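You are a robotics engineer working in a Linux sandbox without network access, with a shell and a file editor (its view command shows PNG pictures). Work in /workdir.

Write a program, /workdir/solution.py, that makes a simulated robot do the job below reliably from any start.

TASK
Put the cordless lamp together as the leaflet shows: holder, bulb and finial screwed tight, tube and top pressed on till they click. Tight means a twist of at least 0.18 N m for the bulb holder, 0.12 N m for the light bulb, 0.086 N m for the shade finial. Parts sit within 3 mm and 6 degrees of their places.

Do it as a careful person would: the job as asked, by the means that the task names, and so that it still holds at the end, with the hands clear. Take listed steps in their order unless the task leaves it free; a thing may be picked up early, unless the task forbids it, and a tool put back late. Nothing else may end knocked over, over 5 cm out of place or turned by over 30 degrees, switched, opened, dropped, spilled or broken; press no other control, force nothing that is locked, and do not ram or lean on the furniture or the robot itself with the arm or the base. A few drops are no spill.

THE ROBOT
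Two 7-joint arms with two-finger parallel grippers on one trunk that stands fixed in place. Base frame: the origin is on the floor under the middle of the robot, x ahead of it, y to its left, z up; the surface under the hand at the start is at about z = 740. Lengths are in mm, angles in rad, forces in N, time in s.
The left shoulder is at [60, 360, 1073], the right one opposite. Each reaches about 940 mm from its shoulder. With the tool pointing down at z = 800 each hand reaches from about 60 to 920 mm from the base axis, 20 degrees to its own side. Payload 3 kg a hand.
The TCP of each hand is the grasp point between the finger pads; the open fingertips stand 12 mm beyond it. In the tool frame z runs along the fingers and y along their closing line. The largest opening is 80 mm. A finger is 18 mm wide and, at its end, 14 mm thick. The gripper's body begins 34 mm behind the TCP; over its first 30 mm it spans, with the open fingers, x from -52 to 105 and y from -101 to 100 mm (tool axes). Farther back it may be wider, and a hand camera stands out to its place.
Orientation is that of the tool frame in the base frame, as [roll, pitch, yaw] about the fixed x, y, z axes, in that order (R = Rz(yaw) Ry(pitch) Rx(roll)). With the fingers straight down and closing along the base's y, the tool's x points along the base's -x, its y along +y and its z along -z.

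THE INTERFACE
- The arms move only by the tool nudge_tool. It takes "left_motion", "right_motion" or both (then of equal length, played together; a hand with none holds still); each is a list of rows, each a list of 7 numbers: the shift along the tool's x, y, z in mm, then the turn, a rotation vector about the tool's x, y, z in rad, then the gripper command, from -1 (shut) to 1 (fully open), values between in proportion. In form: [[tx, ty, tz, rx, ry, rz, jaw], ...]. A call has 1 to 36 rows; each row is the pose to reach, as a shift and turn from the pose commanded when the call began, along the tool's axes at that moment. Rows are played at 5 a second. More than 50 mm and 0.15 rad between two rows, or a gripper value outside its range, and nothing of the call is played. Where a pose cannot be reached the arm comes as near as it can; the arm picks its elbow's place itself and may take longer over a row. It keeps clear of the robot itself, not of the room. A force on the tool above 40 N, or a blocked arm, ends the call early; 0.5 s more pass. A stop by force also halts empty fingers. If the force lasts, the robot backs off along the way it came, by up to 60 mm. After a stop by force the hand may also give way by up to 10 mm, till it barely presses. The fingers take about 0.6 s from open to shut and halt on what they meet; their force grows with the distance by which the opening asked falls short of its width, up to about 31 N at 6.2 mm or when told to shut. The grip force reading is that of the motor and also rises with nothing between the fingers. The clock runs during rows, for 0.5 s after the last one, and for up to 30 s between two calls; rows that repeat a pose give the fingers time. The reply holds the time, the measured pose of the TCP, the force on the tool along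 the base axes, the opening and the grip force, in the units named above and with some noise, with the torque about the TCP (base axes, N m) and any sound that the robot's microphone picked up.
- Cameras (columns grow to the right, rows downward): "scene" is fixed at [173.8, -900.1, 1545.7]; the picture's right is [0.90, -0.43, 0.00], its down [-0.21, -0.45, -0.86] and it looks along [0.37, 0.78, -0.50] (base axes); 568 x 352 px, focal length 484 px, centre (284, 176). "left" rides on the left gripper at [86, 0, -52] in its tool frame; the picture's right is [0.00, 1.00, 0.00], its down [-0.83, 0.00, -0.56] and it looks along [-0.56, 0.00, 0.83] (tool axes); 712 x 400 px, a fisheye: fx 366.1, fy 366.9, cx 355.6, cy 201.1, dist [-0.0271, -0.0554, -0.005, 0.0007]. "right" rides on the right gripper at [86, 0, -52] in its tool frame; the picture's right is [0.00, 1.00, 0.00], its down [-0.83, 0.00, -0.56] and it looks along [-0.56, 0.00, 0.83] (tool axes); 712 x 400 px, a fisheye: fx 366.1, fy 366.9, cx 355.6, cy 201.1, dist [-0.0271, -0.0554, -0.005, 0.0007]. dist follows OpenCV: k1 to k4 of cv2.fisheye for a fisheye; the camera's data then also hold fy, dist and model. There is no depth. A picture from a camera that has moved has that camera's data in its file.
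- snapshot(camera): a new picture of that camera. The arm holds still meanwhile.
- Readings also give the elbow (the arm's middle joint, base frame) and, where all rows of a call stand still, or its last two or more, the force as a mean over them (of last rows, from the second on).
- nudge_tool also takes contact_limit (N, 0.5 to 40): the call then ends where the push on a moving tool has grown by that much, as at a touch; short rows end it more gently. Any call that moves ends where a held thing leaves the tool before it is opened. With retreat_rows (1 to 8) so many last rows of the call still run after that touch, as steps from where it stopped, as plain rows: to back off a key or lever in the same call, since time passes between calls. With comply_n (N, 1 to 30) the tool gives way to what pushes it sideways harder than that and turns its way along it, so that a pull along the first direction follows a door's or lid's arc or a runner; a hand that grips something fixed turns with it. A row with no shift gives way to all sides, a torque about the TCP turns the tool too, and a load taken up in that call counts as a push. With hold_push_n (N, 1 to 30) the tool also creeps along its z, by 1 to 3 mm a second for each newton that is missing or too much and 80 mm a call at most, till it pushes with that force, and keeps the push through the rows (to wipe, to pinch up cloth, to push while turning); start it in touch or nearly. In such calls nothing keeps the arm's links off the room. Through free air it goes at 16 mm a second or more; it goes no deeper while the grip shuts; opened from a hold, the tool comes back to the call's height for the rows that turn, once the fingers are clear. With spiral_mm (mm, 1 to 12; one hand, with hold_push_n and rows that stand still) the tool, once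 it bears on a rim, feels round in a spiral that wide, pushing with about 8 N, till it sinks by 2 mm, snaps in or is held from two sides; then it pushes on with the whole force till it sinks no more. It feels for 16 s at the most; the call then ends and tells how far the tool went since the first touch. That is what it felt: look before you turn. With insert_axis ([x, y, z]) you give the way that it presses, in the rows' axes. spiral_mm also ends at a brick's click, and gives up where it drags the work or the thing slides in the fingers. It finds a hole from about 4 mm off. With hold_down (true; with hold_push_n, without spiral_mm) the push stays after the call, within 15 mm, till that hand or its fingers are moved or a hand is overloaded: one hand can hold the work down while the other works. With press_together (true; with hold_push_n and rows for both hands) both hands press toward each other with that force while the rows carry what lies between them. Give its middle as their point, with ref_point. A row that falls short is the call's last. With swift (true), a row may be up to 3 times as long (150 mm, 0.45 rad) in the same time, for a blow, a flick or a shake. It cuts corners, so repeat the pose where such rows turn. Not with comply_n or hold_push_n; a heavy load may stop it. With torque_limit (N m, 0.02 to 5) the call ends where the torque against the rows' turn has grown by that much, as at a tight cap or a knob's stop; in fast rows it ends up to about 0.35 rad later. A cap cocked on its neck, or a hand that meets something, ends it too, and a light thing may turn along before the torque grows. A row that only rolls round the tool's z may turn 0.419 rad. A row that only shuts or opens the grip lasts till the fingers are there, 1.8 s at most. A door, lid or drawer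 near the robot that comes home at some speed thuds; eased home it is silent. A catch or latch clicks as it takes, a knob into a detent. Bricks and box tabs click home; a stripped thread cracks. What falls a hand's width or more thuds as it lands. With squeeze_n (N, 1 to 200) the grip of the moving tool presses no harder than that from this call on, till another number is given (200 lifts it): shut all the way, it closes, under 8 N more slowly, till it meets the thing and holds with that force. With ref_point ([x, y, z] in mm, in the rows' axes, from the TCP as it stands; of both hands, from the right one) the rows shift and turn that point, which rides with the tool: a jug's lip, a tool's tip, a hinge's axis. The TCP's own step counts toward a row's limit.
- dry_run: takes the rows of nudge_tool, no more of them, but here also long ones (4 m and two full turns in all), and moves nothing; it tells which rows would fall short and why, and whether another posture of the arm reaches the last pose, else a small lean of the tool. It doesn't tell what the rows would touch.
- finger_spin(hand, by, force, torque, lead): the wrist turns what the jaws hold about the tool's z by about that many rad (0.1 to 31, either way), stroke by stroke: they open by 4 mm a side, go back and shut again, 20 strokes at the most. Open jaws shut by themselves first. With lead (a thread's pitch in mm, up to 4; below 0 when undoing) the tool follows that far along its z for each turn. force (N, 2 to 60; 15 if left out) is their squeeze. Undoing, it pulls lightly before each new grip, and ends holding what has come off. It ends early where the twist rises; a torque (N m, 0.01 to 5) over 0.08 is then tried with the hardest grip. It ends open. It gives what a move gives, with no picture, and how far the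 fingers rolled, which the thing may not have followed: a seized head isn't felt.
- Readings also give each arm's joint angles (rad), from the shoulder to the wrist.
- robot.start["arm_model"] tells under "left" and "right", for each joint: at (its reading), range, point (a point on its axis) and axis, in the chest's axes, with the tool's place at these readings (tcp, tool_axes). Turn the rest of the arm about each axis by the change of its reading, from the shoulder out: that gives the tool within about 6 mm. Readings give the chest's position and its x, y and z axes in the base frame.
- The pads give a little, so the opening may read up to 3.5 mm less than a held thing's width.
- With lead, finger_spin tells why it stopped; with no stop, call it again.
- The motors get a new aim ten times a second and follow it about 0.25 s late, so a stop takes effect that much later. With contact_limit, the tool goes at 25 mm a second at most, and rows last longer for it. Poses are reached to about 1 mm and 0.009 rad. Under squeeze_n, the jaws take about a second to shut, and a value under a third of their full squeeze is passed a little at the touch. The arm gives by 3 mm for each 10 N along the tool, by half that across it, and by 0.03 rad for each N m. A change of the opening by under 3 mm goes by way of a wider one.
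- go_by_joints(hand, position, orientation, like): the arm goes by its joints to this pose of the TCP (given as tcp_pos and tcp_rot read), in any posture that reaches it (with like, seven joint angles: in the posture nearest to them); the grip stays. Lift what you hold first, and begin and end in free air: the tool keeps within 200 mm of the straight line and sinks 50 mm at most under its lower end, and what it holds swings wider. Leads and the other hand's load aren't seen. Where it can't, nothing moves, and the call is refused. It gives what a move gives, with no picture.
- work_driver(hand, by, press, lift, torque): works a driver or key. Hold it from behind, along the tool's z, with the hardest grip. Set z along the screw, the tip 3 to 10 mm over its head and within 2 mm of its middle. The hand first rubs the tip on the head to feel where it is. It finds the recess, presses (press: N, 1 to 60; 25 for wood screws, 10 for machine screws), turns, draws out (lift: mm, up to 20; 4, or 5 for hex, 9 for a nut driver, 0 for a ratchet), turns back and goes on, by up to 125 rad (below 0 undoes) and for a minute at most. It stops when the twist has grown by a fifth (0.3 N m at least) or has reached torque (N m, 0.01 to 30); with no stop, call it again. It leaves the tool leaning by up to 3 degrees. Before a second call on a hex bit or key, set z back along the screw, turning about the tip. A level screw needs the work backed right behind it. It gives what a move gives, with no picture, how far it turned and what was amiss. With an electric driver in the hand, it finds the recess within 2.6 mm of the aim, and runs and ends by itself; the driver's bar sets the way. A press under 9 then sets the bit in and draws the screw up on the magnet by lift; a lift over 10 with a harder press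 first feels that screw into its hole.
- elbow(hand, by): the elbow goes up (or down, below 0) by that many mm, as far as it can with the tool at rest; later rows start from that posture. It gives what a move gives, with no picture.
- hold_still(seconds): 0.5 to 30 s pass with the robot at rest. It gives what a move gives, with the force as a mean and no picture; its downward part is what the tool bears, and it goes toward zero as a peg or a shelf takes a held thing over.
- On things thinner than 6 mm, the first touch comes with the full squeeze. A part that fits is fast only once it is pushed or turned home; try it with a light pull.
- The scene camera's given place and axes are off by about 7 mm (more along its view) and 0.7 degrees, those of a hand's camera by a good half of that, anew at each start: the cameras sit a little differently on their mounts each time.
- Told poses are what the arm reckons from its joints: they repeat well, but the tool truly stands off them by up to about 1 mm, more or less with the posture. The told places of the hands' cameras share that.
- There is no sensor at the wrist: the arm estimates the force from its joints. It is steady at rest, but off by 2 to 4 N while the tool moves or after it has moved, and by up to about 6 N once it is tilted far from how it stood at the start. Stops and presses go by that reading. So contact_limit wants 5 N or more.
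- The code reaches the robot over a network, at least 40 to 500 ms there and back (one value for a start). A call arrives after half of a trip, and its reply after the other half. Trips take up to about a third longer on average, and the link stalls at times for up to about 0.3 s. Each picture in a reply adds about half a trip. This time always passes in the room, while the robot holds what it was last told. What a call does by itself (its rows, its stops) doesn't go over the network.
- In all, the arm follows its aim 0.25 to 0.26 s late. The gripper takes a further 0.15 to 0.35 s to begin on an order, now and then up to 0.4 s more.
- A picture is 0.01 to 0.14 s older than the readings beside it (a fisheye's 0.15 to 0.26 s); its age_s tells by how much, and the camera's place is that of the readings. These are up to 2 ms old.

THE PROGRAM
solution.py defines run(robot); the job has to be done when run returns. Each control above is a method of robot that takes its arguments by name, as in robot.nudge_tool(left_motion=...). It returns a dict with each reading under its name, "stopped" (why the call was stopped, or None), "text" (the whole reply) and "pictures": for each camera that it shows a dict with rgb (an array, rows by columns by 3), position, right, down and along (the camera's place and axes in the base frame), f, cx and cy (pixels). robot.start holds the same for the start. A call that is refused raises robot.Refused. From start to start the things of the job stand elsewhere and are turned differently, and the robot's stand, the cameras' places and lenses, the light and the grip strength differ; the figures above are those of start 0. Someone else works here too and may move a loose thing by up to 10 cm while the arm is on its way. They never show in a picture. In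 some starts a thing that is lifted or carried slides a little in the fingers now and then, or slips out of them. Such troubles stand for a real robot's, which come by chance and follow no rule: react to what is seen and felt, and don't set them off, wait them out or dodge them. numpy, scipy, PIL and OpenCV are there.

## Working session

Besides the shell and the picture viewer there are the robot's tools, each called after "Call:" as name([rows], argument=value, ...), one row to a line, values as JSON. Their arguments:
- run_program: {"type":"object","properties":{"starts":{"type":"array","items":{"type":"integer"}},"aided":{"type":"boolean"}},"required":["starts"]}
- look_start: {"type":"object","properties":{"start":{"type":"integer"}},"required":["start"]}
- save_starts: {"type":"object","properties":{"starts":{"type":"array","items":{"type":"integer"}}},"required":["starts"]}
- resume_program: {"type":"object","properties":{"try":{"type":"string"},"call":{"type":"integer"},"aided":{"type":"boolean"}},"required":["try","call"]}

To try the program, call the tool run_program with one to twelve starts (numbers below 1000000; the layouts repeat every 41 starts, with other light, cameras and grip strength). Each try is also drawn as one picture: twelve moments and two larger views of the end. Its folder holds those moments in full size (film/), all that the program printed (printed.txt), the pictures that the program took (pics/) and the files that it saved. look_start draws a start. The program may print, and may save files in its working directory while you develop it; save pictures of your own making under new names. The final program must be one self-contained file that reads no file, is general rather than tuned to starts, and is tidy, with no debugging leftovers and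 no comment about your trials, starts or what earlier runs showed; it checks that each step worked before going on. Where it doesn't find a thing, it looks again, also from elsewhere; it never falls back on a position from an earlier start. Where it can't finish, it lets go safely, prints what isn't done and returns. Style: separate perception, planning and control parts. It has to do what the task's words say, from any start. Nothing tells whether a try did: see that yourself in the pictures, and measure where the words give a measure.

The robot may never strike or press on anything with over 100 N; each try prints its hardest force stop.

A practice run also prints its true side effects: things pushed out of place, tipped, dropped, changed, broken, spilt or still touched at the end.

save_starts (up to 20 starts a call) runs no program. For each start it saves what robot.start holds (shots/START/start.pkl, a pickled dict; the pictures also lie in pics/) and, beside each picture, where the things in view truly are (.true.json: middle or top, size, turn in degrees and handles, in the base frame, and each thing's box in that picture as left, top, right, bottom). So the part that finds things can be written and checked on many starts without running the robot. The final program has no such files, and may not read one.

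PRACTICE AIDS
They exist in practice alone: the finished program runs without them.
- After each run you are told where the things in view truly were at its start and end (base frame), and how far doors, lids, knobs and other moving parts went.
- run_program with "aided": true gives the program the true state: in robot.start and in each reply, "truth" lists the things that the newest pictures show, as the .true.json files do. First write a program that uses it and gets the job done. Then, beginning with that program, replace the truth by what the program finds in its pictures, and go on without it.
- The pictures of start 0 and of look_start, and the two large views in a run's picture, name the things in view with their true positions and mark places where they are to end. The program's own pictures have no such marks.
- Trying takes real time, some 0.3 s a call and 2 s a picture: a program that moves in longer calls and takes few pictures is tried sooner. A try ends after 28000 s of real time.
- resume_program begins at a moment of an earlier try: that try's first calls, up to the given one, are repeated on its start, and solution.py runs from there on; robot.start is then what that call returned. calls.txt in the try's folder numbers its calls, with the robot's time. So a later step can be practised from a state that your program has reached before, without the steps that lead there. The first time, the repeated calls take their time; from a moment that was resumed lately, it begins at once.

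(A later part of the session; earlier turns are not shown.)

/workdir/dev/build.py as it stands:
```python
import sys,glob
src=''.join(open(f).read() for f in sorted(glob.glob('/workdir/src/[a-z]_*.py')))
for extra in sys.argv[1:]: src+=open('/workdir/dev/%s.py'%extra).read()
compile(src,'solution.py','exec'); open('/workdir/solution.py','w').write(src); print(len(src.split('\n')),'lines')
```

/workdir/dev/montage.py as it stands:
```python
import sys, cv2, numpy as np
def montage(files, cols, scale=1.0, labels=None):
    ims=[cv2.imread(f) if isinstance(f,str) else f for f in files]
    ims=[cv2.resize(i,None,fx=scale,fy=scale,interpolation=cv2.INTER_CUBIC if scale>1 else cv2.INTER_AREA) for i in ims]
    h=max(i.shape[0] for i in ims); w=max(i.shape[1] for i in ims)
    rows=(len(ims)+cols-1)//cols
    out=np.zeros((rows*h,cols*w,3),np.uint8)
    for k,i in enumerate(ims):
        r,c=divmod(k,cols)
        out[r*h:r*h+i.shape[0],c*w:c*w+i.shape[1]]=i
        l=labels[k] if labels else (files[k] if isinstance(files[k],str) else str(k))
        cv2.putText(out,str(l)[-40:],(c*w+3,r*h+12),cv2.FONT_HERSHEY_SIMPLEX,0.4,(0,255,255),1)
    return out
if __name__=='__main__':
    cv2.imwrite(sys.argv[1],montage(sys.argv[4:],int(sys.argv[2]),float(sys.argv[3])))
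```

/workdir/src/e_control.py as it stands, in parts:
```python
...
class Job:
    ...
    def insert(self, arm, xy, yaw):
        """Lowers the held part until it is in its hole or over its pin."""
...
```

View /workdir/runs/046_start5/film/06_73s.png

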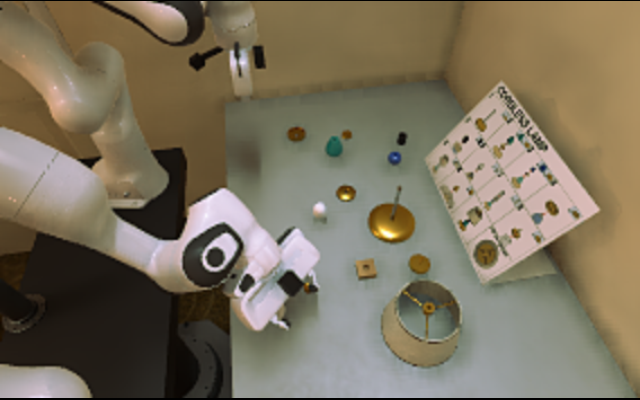

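```bash
cd /workdir; python3 dev/build.py; awk 'length>120' src/*.py; python3 dev/unused.py; python3 -m pyflakes solution.py 2>/dev/null; cp -r src src_047; cp solution.py dev/solution_047.py; diff dev/solution_043.py solution.py; (cd dev; timeout 500 python3 sim.py 0 3 | tail -5)
```

```text
1945 lines
164a165,167
> EDGE_WEIGHTS = np.array([1.0, 3.0, 1.2], np.float32)        # of brightness, redness and blueness
> 
> 
179a183,187
>     @property
>     def place(self):
>         """Where the camera is, in the tool's axes."""
>         return (self.mount[:3] - self.tcp) @ self.tool_axes
> 
203,204c211
<         weighted = self.colour * np.array([1.0, 3.0, 1.2], np.float32)
<         dx, dy = (cv2.Sobel(weighted, -1, *order, scale=0.125) for order in ((1, 0), (0, 1)))
---
>         dx, dy = (cv2.Sobel(self.colour * EDGE_WEIGHTS, -1, *order, scale=0.125) for order in ((1, 0), (0, 1)))
568a576,599
> def edge_along(picture, starts, way, reach):
>     """How far from its start the colour changes most on a line; the mean over lines that run side by side."""
>     run = np.arange(-reach, reach, 0.1)
>     colours = sample(picture.colour, picture.pixels(starts[:, None] + run[:, None] * way)) * EDGE_WEIGHTS
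>     change = np.linalg.norm(ndimage.gaussian_filter1d(colours, 1.5, axis=1, order=1), axis=2).mean(axis=0)
>     return np.average(run, weights=change ** 4 + 1e-20)
> 
> 
> def bevel(picture, part, pose, end):
>     """How far the corners of a tube's outline are cut off at an end that the picture shows edge on."""
>     centre = fitted([picture], part, shifted(pose), [5, 5], Trace.support).pose.at(end)
>     along, sight = np.sign(part.middle - end) * pose.axis, centre - picture.eye
>     grazing, cuts = np.arccos(part.radius / np.linalg.norm(sight)), []
>     for side in (-1, 1):
>         inward = turned(side * grazing * along) @ unit(sight - (sight @ along) * along)
>         corner = centre - part.radius * inward
>         for nearest, reach in ((3.0, 3.0), (1.5, 1.2)):
>             for way, other in ((along, inward), (inward, along)):
>                 starts = corner + nearest * np.linspace(1, 2, 12)[:, None] * other
>                 corner = corner + way * edge_along(picture, starts, way, reach)
>         cuts.append(edge_along(picture, corner[None], along + inward, 1.5))
>     return np.mean(cuts)
> 
> 
816,817c847,848
<     def __init__(self, side, shoulder):
<         self.side, self.shoulder = side, shoulder
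---
>     def __init__(self, side, shoulder, lens):
>         self.side, self.shoulder, self.lens = side, shoulder, lens
1021a1053,1056
>     def swap_ends(self, part):
>         pose = self.loose[part]
>         self.loose[part] = Pose(pose.at(part.height), -pose.axis)
> 
1026c1061
<             self.loose[part] = Pose(pose.at(part.height), -pose.axis)
---
>             self.swap_ends(part)
1231a1267,1278
>     def views_of_ends(self, scene, part):
>         """An arm and its two stances from which the ends of a lying part are seen closely and edge on, if any."""
>         pose, best = scene.loose[part], (np.inf, None, [])
>         posts = scene.posts(pose.base)
>         for limb, height, askew in itertools.product(self.limbs, (100, 130, 160), (-0.5, 0.0, 0.5)):
>             for yaw in limb.yaws(pose.base, pose.heading + np.pi / 2 + askew, np.pi):
>                 to_end = swing(yaw, 0.0) @ DOWN @ limb.lens.place + height * swing(yaw - askew, 0.0) @ [0.6, 0, -1]
>                 stances = [Stance(pose.at(end) - to_end, yaw) for end in (0.0, part.height)]
>                 cost = sum(limb.cost(stance, 80.0, posts) for stance in stances) + height / 4 + 10 * abs(askew)
>                 best = min(best, (cost, limb, stances), key=lambda option: option[0])
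>         return best[1:]
> 
1271,1273c1318
<         shoulder = np.array(start["arm_model"][side]["point"][0])
<         super().__init__(side, start["chest position"] + shoulder @ np.array(start["chest axes"]))
<         self.robot, self.jaw, self.hold, self.clicks = robot, 1.0, None, 0
---
>         self.robot, self.side, self.jaw, self.hold, self.clicks = robot, side, 1.0, None, 0
1276c1321,1322
<         self.lens = Lens(start["pictures"][side], self.point, self.axes)
---
>         shoulder = start["chest position"] + start["arm_model"][side]["point"][0] @ np.array(start["chest axes"])
>         super().__init__(side, shoulder, Lens(start["pictures"][side], self.point, self.axes))
1435a1482
>         self.reseated = []          # a part for each time that it was fastened anew
1567a1615,1616
>                 if part is TUBE and find.pose.lies:
>                     self.tell_ends_apart(part)
1569a1619,1628
>     def tell_ends_apart(self, part):
>         """The underside of the tube is the end with the bevelled edge."""
>         arm, stances = self.planner.views_of_ends(self.scene, part)
>         bevels = []
>         for stance, end in zip(stances, (0.0, part.height)):
>             self.travel(arm, stance)
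>             bevels.append(bevel(arm.look(), part, self.scene.loose[part], end))
>         if bevels and bevels[0] < bevels[1]:
>             self.scene.swap_ends(part)
> 
1635c1694,1695
<         self.travel(arm, arm.drawn_in(plan.grasp.at_height(hover + 70)))
---
>         in_frame = 70 * ramp(plan.grasp.tilt, -0.6, -0.2)       # a hand that leans back sees less of what is under it
>         self.travel(arm, arm.drawn_in(plan.grasp.at_height(hover + in_frame)))
1768a1829,1831
>         if self.reseated.count(part) == 3:
>             raise Stuck(f"the {part.name} does not sit fast in its place")
>         self.reseated.append(part)
1770c1833
<         raise Setback(f"the {part.name} does not sit fast in its place")
---
>         return False
0 [778. 150.] worst 5 shifts 3 15s [vase] tube l c3.0 y-5 t0 ->[480. 160.] y-25 t0 | top r c4.5 y115 t0 ->[ 500. -160.] y24 t0 | shade r c5.1 y11 t-14 ->[ 480. -200.] y80 t-14
1 [779. -51.] worst 3 shifts 1 10s FOOT [-15. -37.] [] foot r c3.5 y23 t0 ->[763.54 -88.17] y21 t0 1s | holder l c3.0 y-8 t0 ->[560. 100.] y-27 t0
2 [730. 100.] worst 13 shifts 2 42s top r c13.1 y10 t-26 ->[ 500. -140.] y-63 t-26 gap4(lamp,51) | finial l c4.4 y-1 t-7 ->[480.  20.] y-68 t-7
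```

Call:
run_program(starts=[1012,1013,1014,1015,1016,1017,1018,1019,1020,1021,1022,1023])

```text
start 1012: the program ran to its end; ended at 1369 s after 486 calls; force stops 0; side effects: none; picture: runs/047_start1012/film.png
truly, at the start (base frame, mm): seat disc middle [463.0, 365.0, 747.0], turned -95.0 degrees; pear vase middle [457.0, 200.0, 769.0], turned -100.0 degrees; spacer ring middle [788.0, 167.0, 745.0], turned -110.0 degrees; round bead middle [632.0, -19.0, 757.0], turned 20.0 degrees; gallery dish middle [619.0, 469.0, 747.0], turned -8.0 degrees; lamp shade middle [750.0, -182.0, 794.0], turned -79.0 degrees; bulb holder middle [623.0, 327.0, 756.0], turned -147.0 degrees; light bulb middle [492.0, -67.0, 770.0], turned -10.0 degrees; opal tube middle [465.0, 95.0, 785.0], turned -97.0 degrees; studded top middle [757.0, 39.0, 762.0], turned -102.0 degrees; shade finial middle [647.0, 41.0, 754.0], turned 25.0 degrees; lamp foot middle [678.0, 150.0, 816.0], turned -90.0 degrees; leaflet middle [937.0, 150.0, 873.0], turned -90.0 degrees; espresso cup middle [660.0, -350.0, 768.0], turned -90.0 degrees
truly, at the end (base frame, mm): seat disc middle [678.0, 149.0, 768.0], turned -114.0 degrees; pear vase middle [678.0, 150.0, 804.0], turned -51.0 degrees; spacer ring middle [678.0, 149.0, 838.0], turned -128.0 degrees; round bead middle [678.0, 149.0, 861.0], turned 31.0 degrees; lamp shade middle [678.0, 149.0, 946.0], turned -57.0 degrees; opal tube middle [678.0, 150.0, 927.0], turned -82.0 degrees; studded top middle [678.0, 150.0, 987.0], turned -109.0 degrees; shade finial middle [678.0, 150.0, 1014.0], turned 18.0 degrees; espresso spoon middle [557.0, -437.0, 755.0], turned -90.0 degrees; espresso spoon middle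 [593.0, -437.0, 755.0], turned -90.0 degrees; espresso cup middle [660.0, -456.0, 768.0], turned -90.0 degrees; espresso cup middle [660.0, -350.0, 768.0], turned -90.0 degrees
The lamp is together.

start 1013: the program ran to its end; ended at 990 s after 363 calls; force stops 0; side effects: none; picture: runs/047_start1013/film.png
truly, at the start (base frame, mm): seat disc middle [667.0, 304.0, 747.0], turned -143.0 degrees; pear vase middle [431.0, 264.0, 769.0], turned 141.0 degrees; spacer ring middle [877.0, 336.0, 745.0], turned -60.0 degrees; round bead middle [439.0, 2.0, 757.0], turned -153.0 degrees; gallery dish middle [524.0, 53.0, 747.0], turned 153.0 degrees; lamp shade middle [672.0, -331.0, 794.0], turned -3.0 degrees; bulb holder middle [756.0, 413.0, 756.0], turned 33.0 degrees; light bulb middle [693.0, 119.0, 770.0], turned 38.0 degrees; opal tube middle [567.0, -34.0, 785.0], turned -166.0 degrees; studded top middle [495.0, -170.0, 762.0], turned 103.0 degrees; shade finial middle [535.0, -245.0, 754.0], turned 114.0 degrees; lamp foot middle [678.0, 0.0, 816.0], turned -90.0 degrees; leaflet middle [924.0, -47.0, 873.0], turned -91.0 degrees; espresso cup middle [660.0, -500.0, 768.0], turned -90.0 degrees
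truly, at the end (base frame, mm): seat disc middle [677.0, 0.0, 768.0], turned 177.0 degrees; pear vase middle [677.0, -1.0, 804.0], turned 125.0 degrees; spacer ring middle [677.0, 0.0, 838.0], turned -89.0 degrees; round bead middle [678.0, -1.0, 861.0], turned -137.0 degrees; gallery dish middle [678.0, -1.0, 885.0], turned -174.0 degrees; lamp shade middle [678.0, -1.0, 946.0], turned 25.0 degrees; bulb holder middle [678.0, 0.0, 898.0], turned -21.0 degrees; light bulb middle [678.0, 0.0, 932.0], turned -98.0 degrees; opal tube middle [678.0, -1.0, 927.0], turned -154.0 degrees; studded top middle [678.0, -1.0, 987.0], turned 94.0 degrees; shade finial middle [678.0, -1.0, 1014.0], turned 87.0 degrees; espresso spoon middle [557.0, -587.0, 755.0], turned -90.0 degrees; espresso spoon middle [593.0, -587.0, 755.0], turned -90.0 degrees; espresso cup middle [660.0, -500.0, 768.0], turned -90.0 degrees; espresso cup middle [660.0, -606.0, 768.0], turned -90.0 degrees
The lamp is together.

start 1014: the program ran to its end; ended at 915 s after 347 calls; force stops 0; side effects: none; picture: runs/047_start1014/film.png
truly, at the start (base frame, mm): seat disc middle [795.0, 498.0, 747.0], turned -124.0 degrees; pear vase middle [672.0, 459.0, 769.0], turned -35.0 degrees; spacer ring middle [518.0, 267.0, 745.0], turned -116.0 degrees; round bead middle [563.0, 355.0, 757.0], turned 76.0 degrees; gallery dish middle [512.0, 521.0, 747.0], turned 133.0 degrees; lamp shade middle [753.0, -164.0, 794.0], turned -125.0 degrees; bulb holder middle [676.0, 329.0, 756.0], turned -118.0 degrees; light bulb middle [518.0, -68.0, 770.0], turned 71.0 degrees; opal tube middle [695.0, 8.0, 785.0], turned -158.0 degrees; studded top middle [491.0, 195.0, 762.0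], turned -89.0 degrees; shade finial middle [417.0, -70.0, 754.0], turned 119.0 degrees; lamp foot middle [678.0, 150.0, 816.0], turned -90.0 degrees; leaflet middle [868.0, 207.0, 873.0], turned -89.0 degrees
truly, at the end (base frame, mm): seat disc middle [678.0, 150.0, 768.0], turned -79.0 degrees; pear vase middle [678.0, 150.0, 804.0], turned -64.0 degrees; spacer ring middle [678.0, 150.0, 838.0], turned -164.0 degrees; round bead middle [678.0, 150.0, 861.0], turned 56.0 degrees; lamp shade middle [678.0, 150.0, 946.0], turned -103.0 degrees; opal tube middle [678.0, 150.0, 927.0], turned -148.0 degrees; studded top middle [678.0, 150.0, 987.0], turned -87.0 degrees; shade finial middle [678.0, 150.0, 1014.0], turned 138.0 degrees; espresso spoon middle [557.0, -437.0, 755.0], turned -90.0 degrees; espresso spoon middle [593.0, -437.0, 755.0], turned -90.0 degrees; espresso cup middle [660.0, -456.0, 768.0], turned -90.0 degrees; espresso cup middle [660.0, -350.0, 768.0], turned -90.0 degrees
The lamp is together.

start 1015: the program ran to its end; ended at 991 s after 410 calls; force stops 0; side effects: none; picture: runs/047_start1015/film.png
truly, at the start (base frame, mm): seat disc middle [495.0, 210.0, 747.0], turned -104.0 degrees; pear vase middle [673.0, 218.0, 769.0], turned -100.0 degrees; spacer ring middle [570.0, 346.0, 745.0], turned 14.0 degrees; round bead middle [547.0, 48.0, 757.0], turned -30.0 degrees; gallery dish middle [766.0, 166.0, 747.0], turned 124.0 degrees; lamp shade middle [750.0, -214.0, 794.0], turned -11.0 degrees; bulb holder middle [738.0, 364.0, 756.0], turned -78.0 degrees; light bulb middle [617.0, 122.0, 770.0], turned 126.0 degrees; opal tube middle [549.0, -381.0, 785.0], turned 71.0 degrees; studded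 top middle [535.0, -60.0, 762.0], turned -93.0 degrees; shade finial middle [836.0, -37.0, 754.0], turned -131.0 degrees; lamp foot middle [728.0, 0.0, 816.0], turned -90.0 degrees; espresso cup middle [710.0, -500.0, 768.0], turned -90.0 degrees; leaflet middle [969.0, 7.0, 873.0], turned -89.0 degrees
truly, at the end (base frame, mm): seat disc middle [728.0, 40.0, 768.0], turned -110.0 degrees; pear vase middle [729.0, 39.0, 804.0], turned -143.0 degrees; spacer ring middle [729.0, 40.0, 838.0], turned -10.0 degrees; round bead middle [729.0, 39.0, 861.0], turned -98.0 degrees; lamp shade middle [728.0, 39.0, 946.0], turned 8.0 degrees; opal tube middle [729.0, 39.0, 927.0], turned 104.0 degrees; studded top middle [729.0, 39.0, 987.0], turned -78.0 degrees; shade finial middle [729.0, 39.0, 1014.0], turned 158.0 degrees; espresso spoon middle [607.0, -587.0, 755.0], turned -90.0 degrees; espresso spoon middle [643.0, -587.0, 755.0], turned -90.0 degrees
The lamp is together.

start 1016: the program ran to its end; ended at 1985 s after 518 calls; force stops 0; side effects: none; picture: runs/047_start1016/film.png
truly, at the start (base frame, mm): seat disc middle [677.0, 278.0, 747.0], turned -132.0 degrees; pear vase middle [839.0, 74.0, 769.0], turned 75.0 degrees; spacer ring middle [576.0, 15.0, 745.0], turned -44.0 degrees; round bead middle [722.0, 431.0, 757.0], turned -25.0 degrees; gallery dish middle [548.0, 142.0, 747.0], turned -25.0 degrees; lamp shade middle [832.0, -335.0, 794.0], turned 15.0 degrees; bulb holder middle [925.0, 322.0, 756.0], turned -106.0 degrees; light bulb middle [534.0, -194.0, 770.0], turned -76.0 degrees; opal tube middle [683.0, 116.0, 785.0], turned -82.0 degrees; studded top middle [552.0, -97.0, 762.0], turned -20.0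 degrees; shade finial middle [584.0, -325.0, 754.0], turned 173.0 degrees; lamp foot middle [728.0, 0.0, 816.0], turned -90.0 degrees
truly, at the end (base frame, mm): seat disc middle [728.0, -1.0, 768.0], turned -153.0 degrees; pear vase middle [728.0, 0.0, 804.0], turned 66.0 degrees; spacer ring middle [728.0, -1.0, 838.0], turned -53.0 degrees; round bead middle [727.0, 0.0, 861.0], turned -62.0 degrees; gallery dish middle [728.0, 0.0, 885.0], turned -32.0 degrees; lamp shade middle [729.0, -2.0, 946.0], turned 21.0 degrees; opal tube middle [728.0, 0.0, 927.0], turned 17.0 degrees; studded top middle [728.0, -1.0, 987.0], turned -64.0 degrees; shade finial middle [728.0, -1.0, 1014.0], turned 146.0 degrees; espresso spoon middle [607.0, -587.0, 755.0], turned -90.0 degrees; espresso spoon middle [643.0, -587.0, 755.0], turned -90.0 degrees
Not done: shade finial (the shade finial does not sit fast in its place).

start 1017: the program ran to its end; ended at 1041 s after 366 calls; force stops 1, the hardest at 40 N; side effects: none; picture: runs/047_start1017/film.png
truly, at the start (base frame, mm): seat disc middle [590.0, 425.0, 747.0], turned -61.0 degrees; pear vase middle [796.0, 422.0, 769.0], turned -77.0 degrees; spacer ring middle [777.0, 174.0, 745.0], turned 124.0 degrees; round bead middle [794.0, 97.0, 757.0], turned 18.0 degrees; gallery dish middle [843.0, 339.0, 747.0], turned 5.0 degrees; lamp shade middle [803.0, -314.0, 794.0], turned 176.0 degrees; bulb holder middle [653.0, 295.0, 756.0], turned -171.0 degrees; light bulb middle [607.0, 213.0, 770.0], turned -170.0 degrees; opal tube middle [377.0, -70.0, 785.0], turned 23.0 degrees; studded top middle [498.0, 118.0, 762.0], turned 70.0 degrees; shade finial middle [478.0, -165.0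, 754.0], turned 158.0 degrees; lamp foot middle [678.0, 50.0, 816.0], turned -90.0 degrees; espresso cup middle [660.0, -450.0, 768.0], turned -90.0 degrees; leaflet middle [937.0, 50.0, 873.0], turned -90.0 degrees
truly, at the end (base frame, mm): seat disc middle [677.0, 48.0, 768.0], turned -111.0 degrees; pear vase middle [678.0, 48.0, 804.0], turned -80.0 degrees; spacer ring middle [677.0, 48.0, 838.0], turned 110.0 degrees; round bead middle [677.0, 48.0, 861.0], turned 2.0 degrees; gallery dish middle [677.0, 48.0, 885.0], turned -25.0 degrees; lamp shade middle [677.0, 48.0, 946.0], turned -154.0 degrees; opal tube middle [677.0, 48.0, 927.0], turned 49.0 degrees; studded top middle [677.0, 48.0, 987.0], turned 71.0 degrees; shade finial middle [677.0, 48.0, 1014.0], turned -149.0 degrees; espresso spoon middle [557.0, -537.0, 755.0], turned -90.0 degrees; espresso spoon middle [593.0, -537.0, 755.0], turned -90.0 degrees; espresso cup middle [660.0, -450.0, 768.0], turned -90.0 degrees; espresso cup middle [660.0, -556.0, 768.0], turned -90.0 degrees
The lamp is together.

start 1018: the program ran to its end; ended at 1026 s after 422 calls; force stops 0; side effects: none; picture: runs/047_start1018/film.png
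truly, at the start (base frame, mm): seat disc middle [680.0, 427.0, 747.0], turned -174.0 degrees; pear vase middle [489.0, 314.0, 769.0], turned -7.0 degrees; spacer ring middle [844.0, 227.0, 745.0], turned -91.0 degrees; round bead middle [733.0, 328.0, 757.0], turned -68.0 degrees; gallery dish middle [605.0, 217.0, 747.0], turned 79.0 degrees; lamp shade middle [645.0, -164.0, 794.0], turned 179.0 degrees; bulb holder middle [818.0, 509.0, 756.0], turned -13.0 degrees; light bulb middle [673.0, 40.0, 770.0], turned 159.0 degrees; opal tube middle [808.0, 4.0, 785.0], turned 9.0 degrees; studded top middle [536.0, 64.0, 762.0], turned -92.0 degrees; shade finial middle [733.0, -37.0, 754.0], turned -44.0 degrees; lamp foot middle [728.0, 150.0, 816.0], turned -90.0 degrees; espresso cup middle [710.0, -350.0, 768.0], turned -90.0 degrees
truly, at the end (base frame, mm): seat disc middle [730.0, 149.0, 768.0], turned -154.0 degrees; pear vase middle [730.0, 150.0, 804.0], turned -19.0 degrees; spacer ring middle [730.0, 149.0, 838.0], turned -99.0 degrees; round bead middle [730.0, 148.0, 861.0], turned -85.0 degrees; lamp shade middle [730.0, 148.0, 946.0], turned -159.0 degrees; opal tube middle [730.0, 149.0, 927.0], turned 111.0 degrees; studded top middle [730.0, 149.0, 987.0], turned -78.0 degrees; shade finial middle [730.0, 149.0, 1014.0], turned -117.0 degrees; espresso spoon middle [607.0, -437.0, 755.0], turned -90.0 degrees; espresso spoon middle [643.0, -437.0, 755.0], turned -90.0 degrees
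The lamp is together.

start 1019: the program ran to its end; ended at 1068 s after 464 calls; force stops 0; side effects: none; picture: runs/047_start1019/film.png
truly, at the start (base frame, mm): seat disc middle [533.0, -23.0, 747.0], turned 41.0 degrees; pear vase middle [821.0, 442.0, 769.0], turned 91.0 degrees; spacer ring middle [679.0, 244.0, 745.0], turned 26.0 degrees; round bead middle [744.0, 164.0, 757.0], turned 91.0 degrees; gallery dish middle [649.0, 77.0, 747.0], turned -108.0 degrees; lamp shade middle [885.0, -292.0, 794.0], turned 102.0 degrees; bulb holder middle [789.0, 228.0, 756.0], turned -100.0 degrees; light bulb middle [634.0, -315.0, 770.0], turned -153.0 degrees; opal tube middle [813.0, -117.0, 785.0], turned 142.0 degrees; studded top middle [723.0, -238.0, 762.0], turned -132.0 degrees; shade finial middle [765.0, -49.0, 754.0], turned 39.0 degrees; lamp foot middle [778.0, 50.0, 816.0], turned -90.0 degrees
truly, at the end (base frame, mm): seat disc middle [756.0, 60.0, 768.0], turned 57.0 degrees; pear vase middle [755.0, 59.0, 804.0], turned 57.0 degrees; spacer ring middle [755.0, 59.0, 838.0], turned 44.0 degrees; round bead middle [754.0, 59.0, 861.0], turned 146.0 degrees; lamp shade middle [755.0, 59.0, 946.0], turned 127.0 degrees; opal tube middle [755.0, 59.0, 927.0], turned -150.0 degrees; studded top middle [755.0, 59.0, 987.0], turned -59.0 degrees; shade finial middle [755.0, 59.0, 1014.0], turned 82.0 degrees; espresso spoon middle [657.0, -537.0, 755.0], turned -90.0 degrees
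The lamp is together.

start 1020: the program ran to its end; ended at 1023 s after 391 calls; force stops 0; side effects: none; picture: runs/047_start1020/film.png
truly, at the start (base frame, mm): seat disc middle [649.0, 118.0, 747.0], turned 16.0 degrees; pear vase middle [809.0, 163.0, 769.0], turned 27.0 degrees; spacer ring middle [649.0, 265.0, 745.0], turned -75.0 degrees; round bead middle [931.0, 272.0, 757.0], turned 69.0 degrees; gallery dish middle [501.0, 250.0, 747.0], turned -160.0 degrees; lamp shade middle [752.0, -344.0, 794.0], turned 180.0 degrees; bulb holder middle [578.0, 87.0, 756.0], turned -121.0 degrees; light bulb middle [747.0, -192.0, 770.0], turned 47.0 degrees; opal tube middle [819.0, 76.0, 785.0], turned 94.0 degrees; studded top middle [588.0, -30.0, 762.0], turned -15.0 degrees; shade finial middle [532.0, -252.0, 754.0], turned 47.0 degrees; lamp foot middle [728.0, -50.0, 816.0], turned -90.0 degrees
truly, at the end (base frame, mm): seat disc middle [730.0, -50.0, 768.0], turned -2.0 degrees; pear vase middle [729.0, -50.0, 804.0], turned 52.0 degrees; spacer ring middle [729.0, -50.0, 838.0], turned -107.0 degrees; round bead middle [729.0, -50.0, 861.0], turned -144.0 degrees; gallery dish middle [729.0, -50.0, 885.0], turned 178.0 degrees; lamp shade middle [729.0, -49.0, 946.0], turned -159.0 degrees; opal tube middle [729.0, -50.0, 927.0], turned 37.0 degrees; studded top middle [729.0, -50.0, 987.0], turned -8.0 degrees; shade finial middle [729.0, -50.0, 1014.0], turned 43.0 degrees; espresso spoon middle [607.0, -637.0, 755.0], turned -90.0 degrees; espresso spoon middle [643.0, -637.0, 755.0], turned -90.0 degrees
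The lamp is together.

start 1021: the program ran to its end; ended at 972 s after 403 calls; force stops 0; side effects: none; picture: runs/047_start1021/film.png
truly, at the start (base frame, mm): seat disc middle [493.0, 94.0, 747.0], turned -98.0 degrees; pear vase middle [694.0, 236.0, 769.0], turned -175.0 degrees; spacer ring middle [558.0, 403.0, 745.0], turned 118.0 degrees; round bead middle [689.0, 377.0, 757.0], turned 121.0 degrees; gallery dish middle [712.0, 559.0, 747.0], turned 114.0 degrees; lamp shade middle [809.0, -227.0, 794.0], turned -4.0 degrees; bulb holder middle [447.0, 195.0, 756.0], turned 67.0 degrees; light bulb middle [730.0, -46.0, 770.0], turned 39.0 degrees; opal tube middle [527.0, 181.0, 785.0], turned 116.0 degrees; studded top middle [434.0, -140.0, 762.0], turned -170.0 degrees; shade finial middle [635.0, -278.0, 754.0], turned 169.0 degrees; lamp foot middle [678.0, 100.0, 816.0], turned -90.0 degrees
truly, at the end (base frame, mm): seat disc middle [678.0, 100.0, 768.0], turned -143.0 degrees; pear vase middle [679.0, 100.0, 804.0], turned -142.0 degrees; spacer ring middle [678.0, 101.0, 838.0], turned 88.0 degrees; round bead middle [679.0, 100.0, 861.0], turned 94.0 degrees; gallery dish middle [679.0, 100.0, 885.0], turned 86.0 degrees; lamp shade middle [679.0, 100.0, 946.0], turned 18.0 degrees; opal tube middle [678.0, 100.0, 927.0], turned 114.0 degrees; studded top middle [678.0, 100.0, 987.0], turned -143.0 degrees; shade finial middle [678.0, 100.0, 1014.0], turned -145.0 degrees; espresso spoon middle [557.0, -487.0, 755.0], turned -90.0 degrees; espresso spoon middle [593.0, -487.0, 755.0], turned -90.0 degrees; espresso cup middle [660.0, -506.0, 768.0], turned -90.0 degrees; espresso cup middle [660.0,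 -400.0, 768.0], turned -90.0 degrees
The lamp is together.

start 1022: the program ran to its end; ended at 974 s after 399 calls; force stops 0; side effects: none; picture: runs/047_start1022/film.png
truly, at the start (base frame, mm): seat disc middle [734.0, 466.0, 747.0], turned 67.0 degrees; pear vase middle [874.0, 309.0, 769.0], turned -85.0 degrees; spacer ring middle [772.0, 148.0, 745.0], turned -90.0 degrees; round bead middle [855.0, 177.0, 757.0], turned 120.0 degrees; gallery dish middle [674.0, 317.0, 747.0], turned -91.0 degrees; lamp shade middle [823.0, -282.0, 794.0], turned 92.0 degrees; bulb holder middle [580.0, 269.0, 756.0], turned -115.0 degrees; light bulb middle [707.0, 220.0, 770.0], turned 139.0 degrees; opal tube middle [630.0, -3.0, 785.0], turned -126.0 degrees; studded top middle [613.0, -193.0, 762.0], turned 121.0 degrees; shade finial middle [598.0, -274.0, 754.0], turned -27.0 degrees; lamp foot middle [778.0, 50.0, 816.0], turned -90.0 degrees; espresso cup middle [760.0, -450.0, 768.0], turned -90.0 degrees
truly, at the end (base frame, mm): seat disc middle [742.0, 34.0, 768.0], turned 32.0 degrees; pear vase middle [742.0, 34.0, 804.0], turned -108.0 degrees; spacer ring middle [743.0, 35.0, 838.0], turned -25.0 degrees; round bead middle [742.0, 36.0, 861.0], turned 91.0 degrees; gallery dish middle [742.0, 35.0, 885.0], turned -83.0 degrees; lamp shade middle [743.0, 34.0, 946.0], turned 116.0 degrees; opal tube middle [742.0, 35.0, 927.0], turned -150.0 degrees; studded top middle [742.0, 35.0, 987.0], turned 170.0 degrees; shade finial middle [742.0, 35.0, 1014.0], turned -9.0 degrees; espresso spoon middle [657.0, -537.0, 755.0], turned -90.0 degrees
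The lamp is together.

start 1023: the program ran to its end; ended at 1375 s after 514 calls; force stops 0; side effects: none; picture: runs/047_start1023/film.png
truly, at the start (base frame, mm): seat disc middle [525.0, 115.0, 747.0], turned 71.0 degrees; pear vase middle [699.0, 338.0, 769.0], turned -151.0 degrees; spacer ring middle [761.0, 452.0, 745.0], turned -114.0 degrees; round bead middle [725.0, 37.0, 757.0], turned -83.0 degrees; gallery dish middle [620.0, 583.0, 747.0], turned -63.0 degrees; lamp shade middle [724.0, -137.0, 794.0], turned -1.0 degrees; bulb holder middle [790.0, 144.0, 756.0], turned 146.0 degrees; light bulb middle [800.0, 9.0, 770.0], turned 170.0 degrees; opal tube middle [585.0, -262.0, 785.0], turned 177.0 degrees; studded top middle [652.0, 13.0, 762.0], turned -171.0 degrees; shade finial middle [572.0, -65.0, 754.0], turned 143.0 degrees; espresso cup middle [660.0, -350.0, 768.0], turned -90.0 degrees; lamp foot middle [678.0, 150.0, 816.0], turned -90.0 degrees; espresso spoon middle [557.0, -437.0, 755.0], turned -90.0 degrees; espresso spoon middle [593.0, -437.0, 755.0], turned -90.0 degrees
truly, at the end (base frame, mm): seat disc middle [678.0, 149.0, 768.0], turned 109.0 degrees; pear vase middle [679.0, 150.0, 804.0], turned -165.0 degrees; spacer ring middle [679.0, 150.0, 838.0], turned -141.0 degrees; round bead middle [679.0, 150.0, 861.0], turned -77.0 degrees; lamp shade middle [679.0, 150.0, 946.0], turned 48.0 degrees; opal tube middle [679.0, 150.0, 927.0], turned -161.0 degrees; studded top middle [679.0, 150.0, 987.0], turned -73.0 degrees; shade finial middle [679.0, 150.0, 1014.0], turned 163.0 degrees; espresso spoon middle [557.0, -437.0, 755.0], turned -90.0 degrees; espresso spoon middle [593.0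, -437.0, 755.0], turned -90.0 degrees; espresso cup middle [660.0, -456.0, 768.0], turned -90.0 degrees; espresso cup middle [660.0, -350.0, 768.0], turned -90.0 degrees
The lamp is together.
```

```bash
cd /workdir/runs; ls 047_start1016 047_start1016/pics | head -20; cat 047_start1016/printed.txt | head; awk '{print}' 047_start1016/calls.txt | sed -n 250,520p | awk '{printf "%s:%s:%s ", $1,$2,substr($4,1,6)} END{print ""}'
```

```text
047_start1016:
calls.txt
film
film.png
pics
printed.txt
solution.py

047_start1016/pics:
000_left.json
000_left.png
000_right.json
000_right.png
000_scene.json
000_scene.png
006_left.json
006_left.png
008_left.json
008_left.png
011_left.json
Not done: shade finial (the shade finial does not sit fast in its place).
250:509.8:go_by_ 251:513.7:nudge_ 252:513.9:snapsh 253:515.2:nudge_ 254:517.7:go_by_ 255:519.2:nudge_ 256:519.4:snapsh 257:520.9:nudge_ 258:521.1:snapsh 259:522.4:nudge_ 260:523.5:nudge_ 261:524.6:nudge_ 262:526.8:nudge_ 263:528.7:nudge_ 264:528.9:snapsh 265:532.6:nudge_ 266:532.8:snapsh 267:534.3:nudge_ 268:535.4:nudge_ 269:536.5:nudge_ 270:537.6:nudge_ 271:540.9:nudge_ 272:542.4:nudge_ 273:594.9:finger 274:621.7:finger 275:634.9:finger 276:636.3:nudge_ 277:637.8:nudge_ 278:639.1:nudge_ 279:643.4:nudge_ 280:643.7:snapsh 281:647.9:nudge_ 282:648.1:snapsh 283:650.6:nudge_ 284:653.7:go_by_ 285:655.0:nudge_ 286:655.2:dry_ru 287:658.8:nudge_ 288:659.0:snapsh 289:663.2:nudge_ 290:663.4:snapsh 291:667.1:nudge_ 292:667.4:snapsh 293:668.9:nudge_ 294:669.1:snapsh 295:670.9:nudge_ 296:672.0:nudge_ 297:673.0:nudge_ 298:675.1:nudge_ 299:677.1:nudge_ 300:677.4:snapsh 301:679.8:nudge_ 302:681.1:nudge_ 303:682.6:nudge_ 304:684.6:nudge_ 305:684.8:snapsh 306:687.6:nudge_ 307:687.8:snapsh 308:690.6:nudge_ 309:690.8:snapsh 310:697.3:nudge_ 311:697.5:snapsh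 312:700.3:nudge_ 313:700.5:snapsh 314:703.4:nudge_ 315:703.6:snapsh 316:709.1:nudge_ 317:709.3:snapsh 318:712.3:nudge_ 319:712.5:snapsh 320:715.4:dry_ru 321:720.4:nudge_ 322:721.5:nudge_ 323:721.7:snapsh 324:723.1:nudge_ 325:723.3:snapsh 326:724.5:nudge_ 327:725.6:nudge_ 328:726.7:nudge_ 329:729.1:nudge_ 330:731.1:nudge_ 331:731.3:snapsh 332:734.0:nudge_ 333:737.0:go_by_ 334:741.5:nudge_ 335:743.5:nudge_ 336:746.3:nudge_ 337:747.7:nudge_ 338:749.3:nudge_ 339:752.0:nudge_ 340:753.4:nudge_ 341:754.6:dry_ru 342:755.7:nudge_ 343:758.9:go_by_ 344:760.6:nudge_ 345:760.8:snapsh 346:762.3:nudge_ 347:762.5:snapsh 348:763.8:nudge_ 349:765.9:nudge_ 350:767.3:nudge_ 351:767.5:snapsh 352:771.3:nudge_ 353:771.5:snapsh 354:776.0:nudge_ 355:777.1:nudge_ 356:778.2:nudge_ 357:781.9:nudge_ 358:783.0:nudge_ 359:784.4:nudge_ 360:785.9:nudge_ 361:787.4:nudge_ 362:790.1:nudge_ 363:790.3:snapsh 364:794.5:nudge_ 365:794.7:snapsh 366:795.9:dry_ru 367:799.0:nudge_ 368:799.2:snapsh 369:800.7:nudge_ 370:800.9:snapsh 371:802.2:nudge_ 372:804.9:nudge_ 373:806.7:nudge_ 374:806.9:snapsh 375:810.5:nudge_ 376:810.7:snapsh 377:812.1:nudge_ 378:813.2:nudge_ 379:814.3:nudge_ 380:815.4:nudge_ 381:818.3:nudge_ 382:819.2:nudge_ 383:821.1:nudge_ 384:822.0:nudge_ 385:823.9:nudge_ 386:824.8:nudge_ 387:826.7:nudge_ 388:827.6:nudge_ 389:831.0:nudge_ 390:832.2:nudge_ 391:833.3:nudge_ 392:834.6:nudge_ 393:836.1:nudge_ 394:837.5:nudge_ 395:840.4:nudge_ 396:840.5:snapsh 397:844.8:nudge_ 398:845.0:snapsh 399:847.0:nudge_ 400:850.2:go_by_ 401:851.5:nudge_ 402:851.7:dry_ru 403:855.9:nudge_ 404:856.1:snapsh 405:857.4:nudge_ 406:859.2:go_by_ 407:863.1:nudge_ 408:863.3:snapsh 409:867.5:nudge_ 410:867.7:snapsh 411:869.2:nudge_ 412:869.4:snapsh 413:870.7:nudge_ 414:872.1:nudge_ 415:874.1:nudge_ 416:874.3:snapsh 417:878.6:nudge_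 418:878.8:snapsh 419:883.9:nudge_ 420:885.0:nudge_ 421:891.0:nudge_ 422:892.2:nudge_ 423:894.2:nudge_ 424:895.7:nudge_ 425:897.2:nudge_ 426:900.0:nudge_ 427:900.2:snapsh 428:904.5:nudge_ 429:904.7:snapsh 430:905.7:dry_ru 431:909.6:nudge_ 432:909.8:snapsh 433:911.3:nudge_ 434:911.5:snapsh 435:912.8:nudge_ 436:914.7:nudge_ 437:916.1:nudge_ 438:916.3:snapsh 439:920.8:nudge_ 440:921.0:snapsh 441:922.5:nudge_ 442:923.6:nudge_ 443:924.7:nudge_ 444:926.0:nudge_ 445:928.5:nudge_ 446:929.4:nudge_ 447:980.1:finger 448:1031.2:finger 449:1082.3:finger 450:1133.6:finger 451:1171.9:finger 452:1173.3:nudge_ 453:1174.8:nudge_ 454:1176.1:nudge_ 455:1180.6:nudge_ 456:1180.8:snapsh 457:1185.0:nudge_ 458:1185.2:snapsh 459:1188.3:nudge_ 460:1190.0:nudge_ 461:1192.2:nudge_ 462:1193.5:nudge_ 463:1242.8:finger 464:1293.6:finger 465:1343.8:finger 466:1394.7:finger 467:1433.2:finger 468:1434.6:nudge_ 469:1436.1:nudge_ 470:1437.4:nudge_ 471:1442.0:nudge_ 472:1442.2:snapsh 473:1446.4:nudge_ 474:1446.6:snapsh 475:1449.7:nudge_ 476:1451.2:nudge_ 477:1453.5:nudge_ 478:1455.5:nudge_ 479:1506.0:finger 480:1558.0:finger 481:1610.0:finger 482:1661.5:finger 483:1700.8:finger 484:1702.2:nudge_ 485:1703.7:nudge_ 486:1705.2:nudge_ 487:1706.4:nudge_ 488:1710.2:go_by_ 489:1711.5:nudge_ 490:1715.1:nudge_ 491:1715.3:snapsh 492:1718.1:nudge_ 493:1718.3:snapsh 494:1721.2:nudge_ 495:1721.3:snapsh 496:1724.5:nudge_ 497:1725.6:nudge_ 498:1727.9:nudge_ 499:1729.7:nudge_ 500:1771.9:finger 501:1822.7:finger 502:1874.0:finger 503:1924.6:finger 504:1962.3:finger 505:1963.7:nudge_ 506:1965.2:nudge_ 507:1966.6:nudge_ 508:1967.7:nudge_ 509:1969.3:go_by_ 510:1972.0:nudge_ 511:1972.2:snapsh 512:1976.4:nudge_ 513:1976.7:snapsh 514:1977.8:nudge_ 515:1978.9:nudge_ 516:1982.4:go_by_ 517:1983.7:nudge_ 518:1984.6:nudge_ 
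```

View /workdir/runs/047_start1016/film.png

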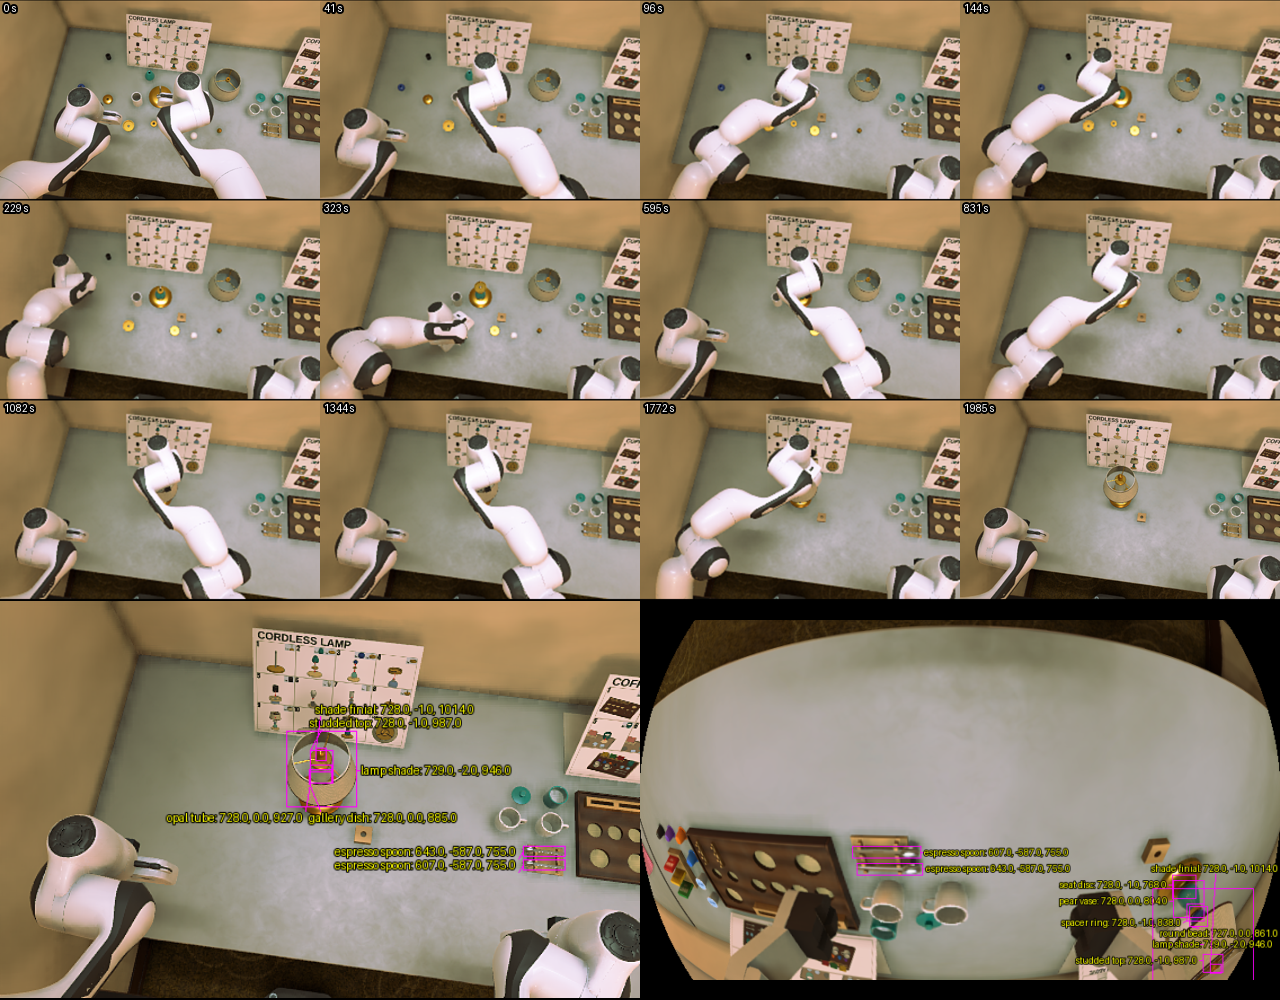

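```bash
cd /workdir/runs/047_start1016/pics; ls | grep png | awk -F_ '$1>=292 && $1<=400' | paste -sd' '; python3 /workdir/dev/montage.py /workdir/view/a.png 4 0.6 $(ls *.png | awk -F_ '$1>=292 && $1<=366')
```

```text
292_right.png 296_right.png 298_right.png 305_right.png 307_right.png 323_right.png 325_right.png 331_left.png 333_left.png 335_left.png 338_left.png 344_left.png 349_left.png 351_left.png 353_left.png 355_left.png 357_left.png 359_left.png 362_left.png 364_left.png 368_left.png 370_left.png 376_left.png 391_left.png 393_left.png 397_left.png 399_left.png
```

View /workdir/view/a.png

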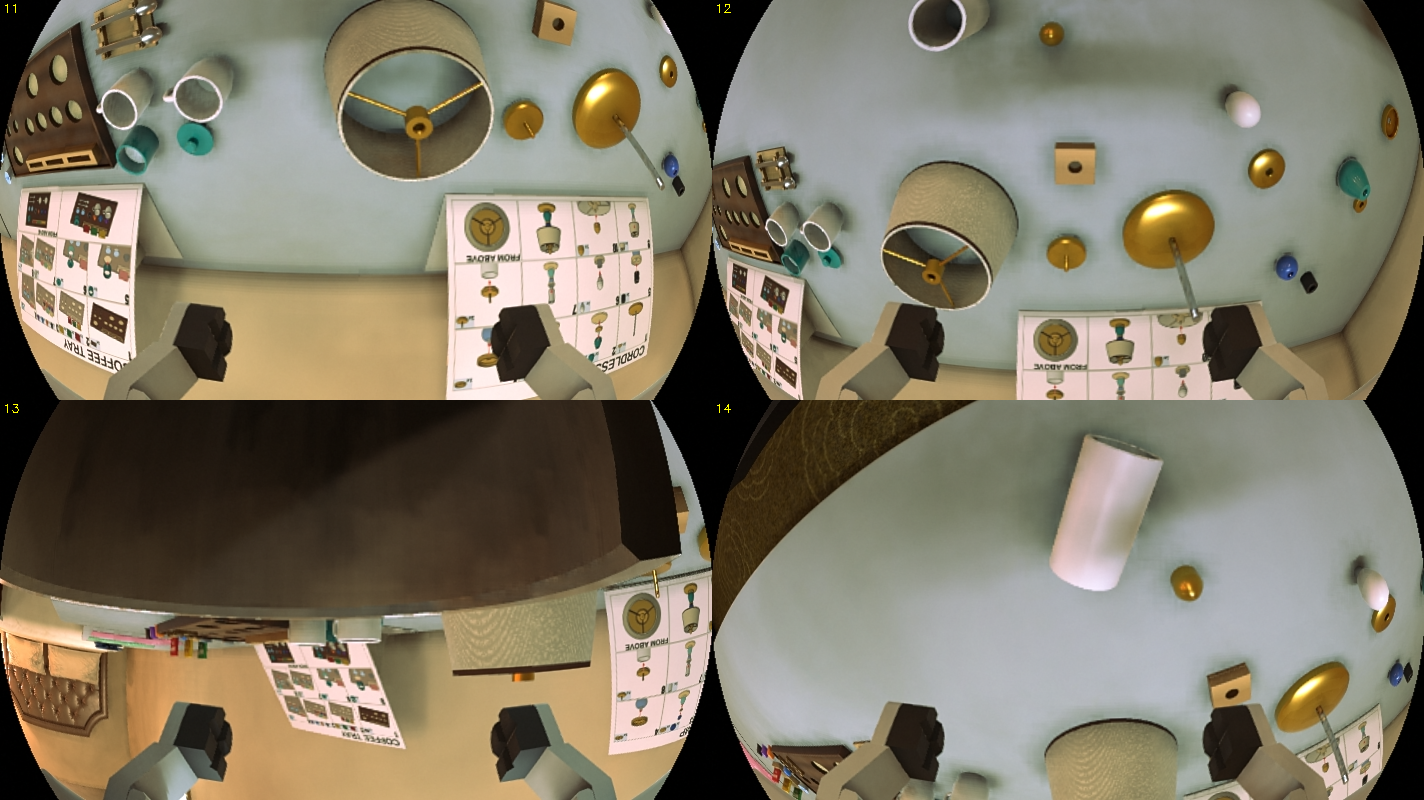

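```bash
cd /workdir/runs/047_start1016/pics; python3 - <<'E'
import cv2,numpy as np,sys
sys.path.insert(0,'/workdir/dev')
from montage import montage
def crop(f,x,y,w=20,k=7):
    im=cv2.imread(f); im=(255*(im/255.)**0.7).astype('u1')
    return cv2.resize(im[y-w:y+w,x-w:x+w],None,fx=k,fy=k,interpolation=cv2.INTER_CUBIC)
a=montage([crop('362_left.png',355,120),crop('362_left.png',355,239),crop('364_left.png',355,120),crop('364_left.png',355,241)],4,1.0,['362','362','364','364'])
fs=['368_left.png','370_left.png','376_left.png','391_left.png','393_left.png','397_left.png','399_left.png','338_left.png']
b=montage([(255*(cv2.imread(f)/255.)**0.7).astype('u1')[:,150:562] for f in fs],4,1.0,fs)
a=np.pad(a,((0,0),(0,b.shape[1]-a.shape[1]),(0,0)))
cv2.imwrite('/workdir/view/a.png',np.vstack([a,b]))
E
ls *.png | awk -F_ '$1>=399 && $1<=470' | paste -sd' '
```

```text
399_left.png 410_left.png 412_left.png 415_left.png 417_left.png 421_left.png 423_left.png 444_left.png 446_left.png 452_right.png 456_right.png 458_right.png 460_right.png 464_right.png 467_right.png
```

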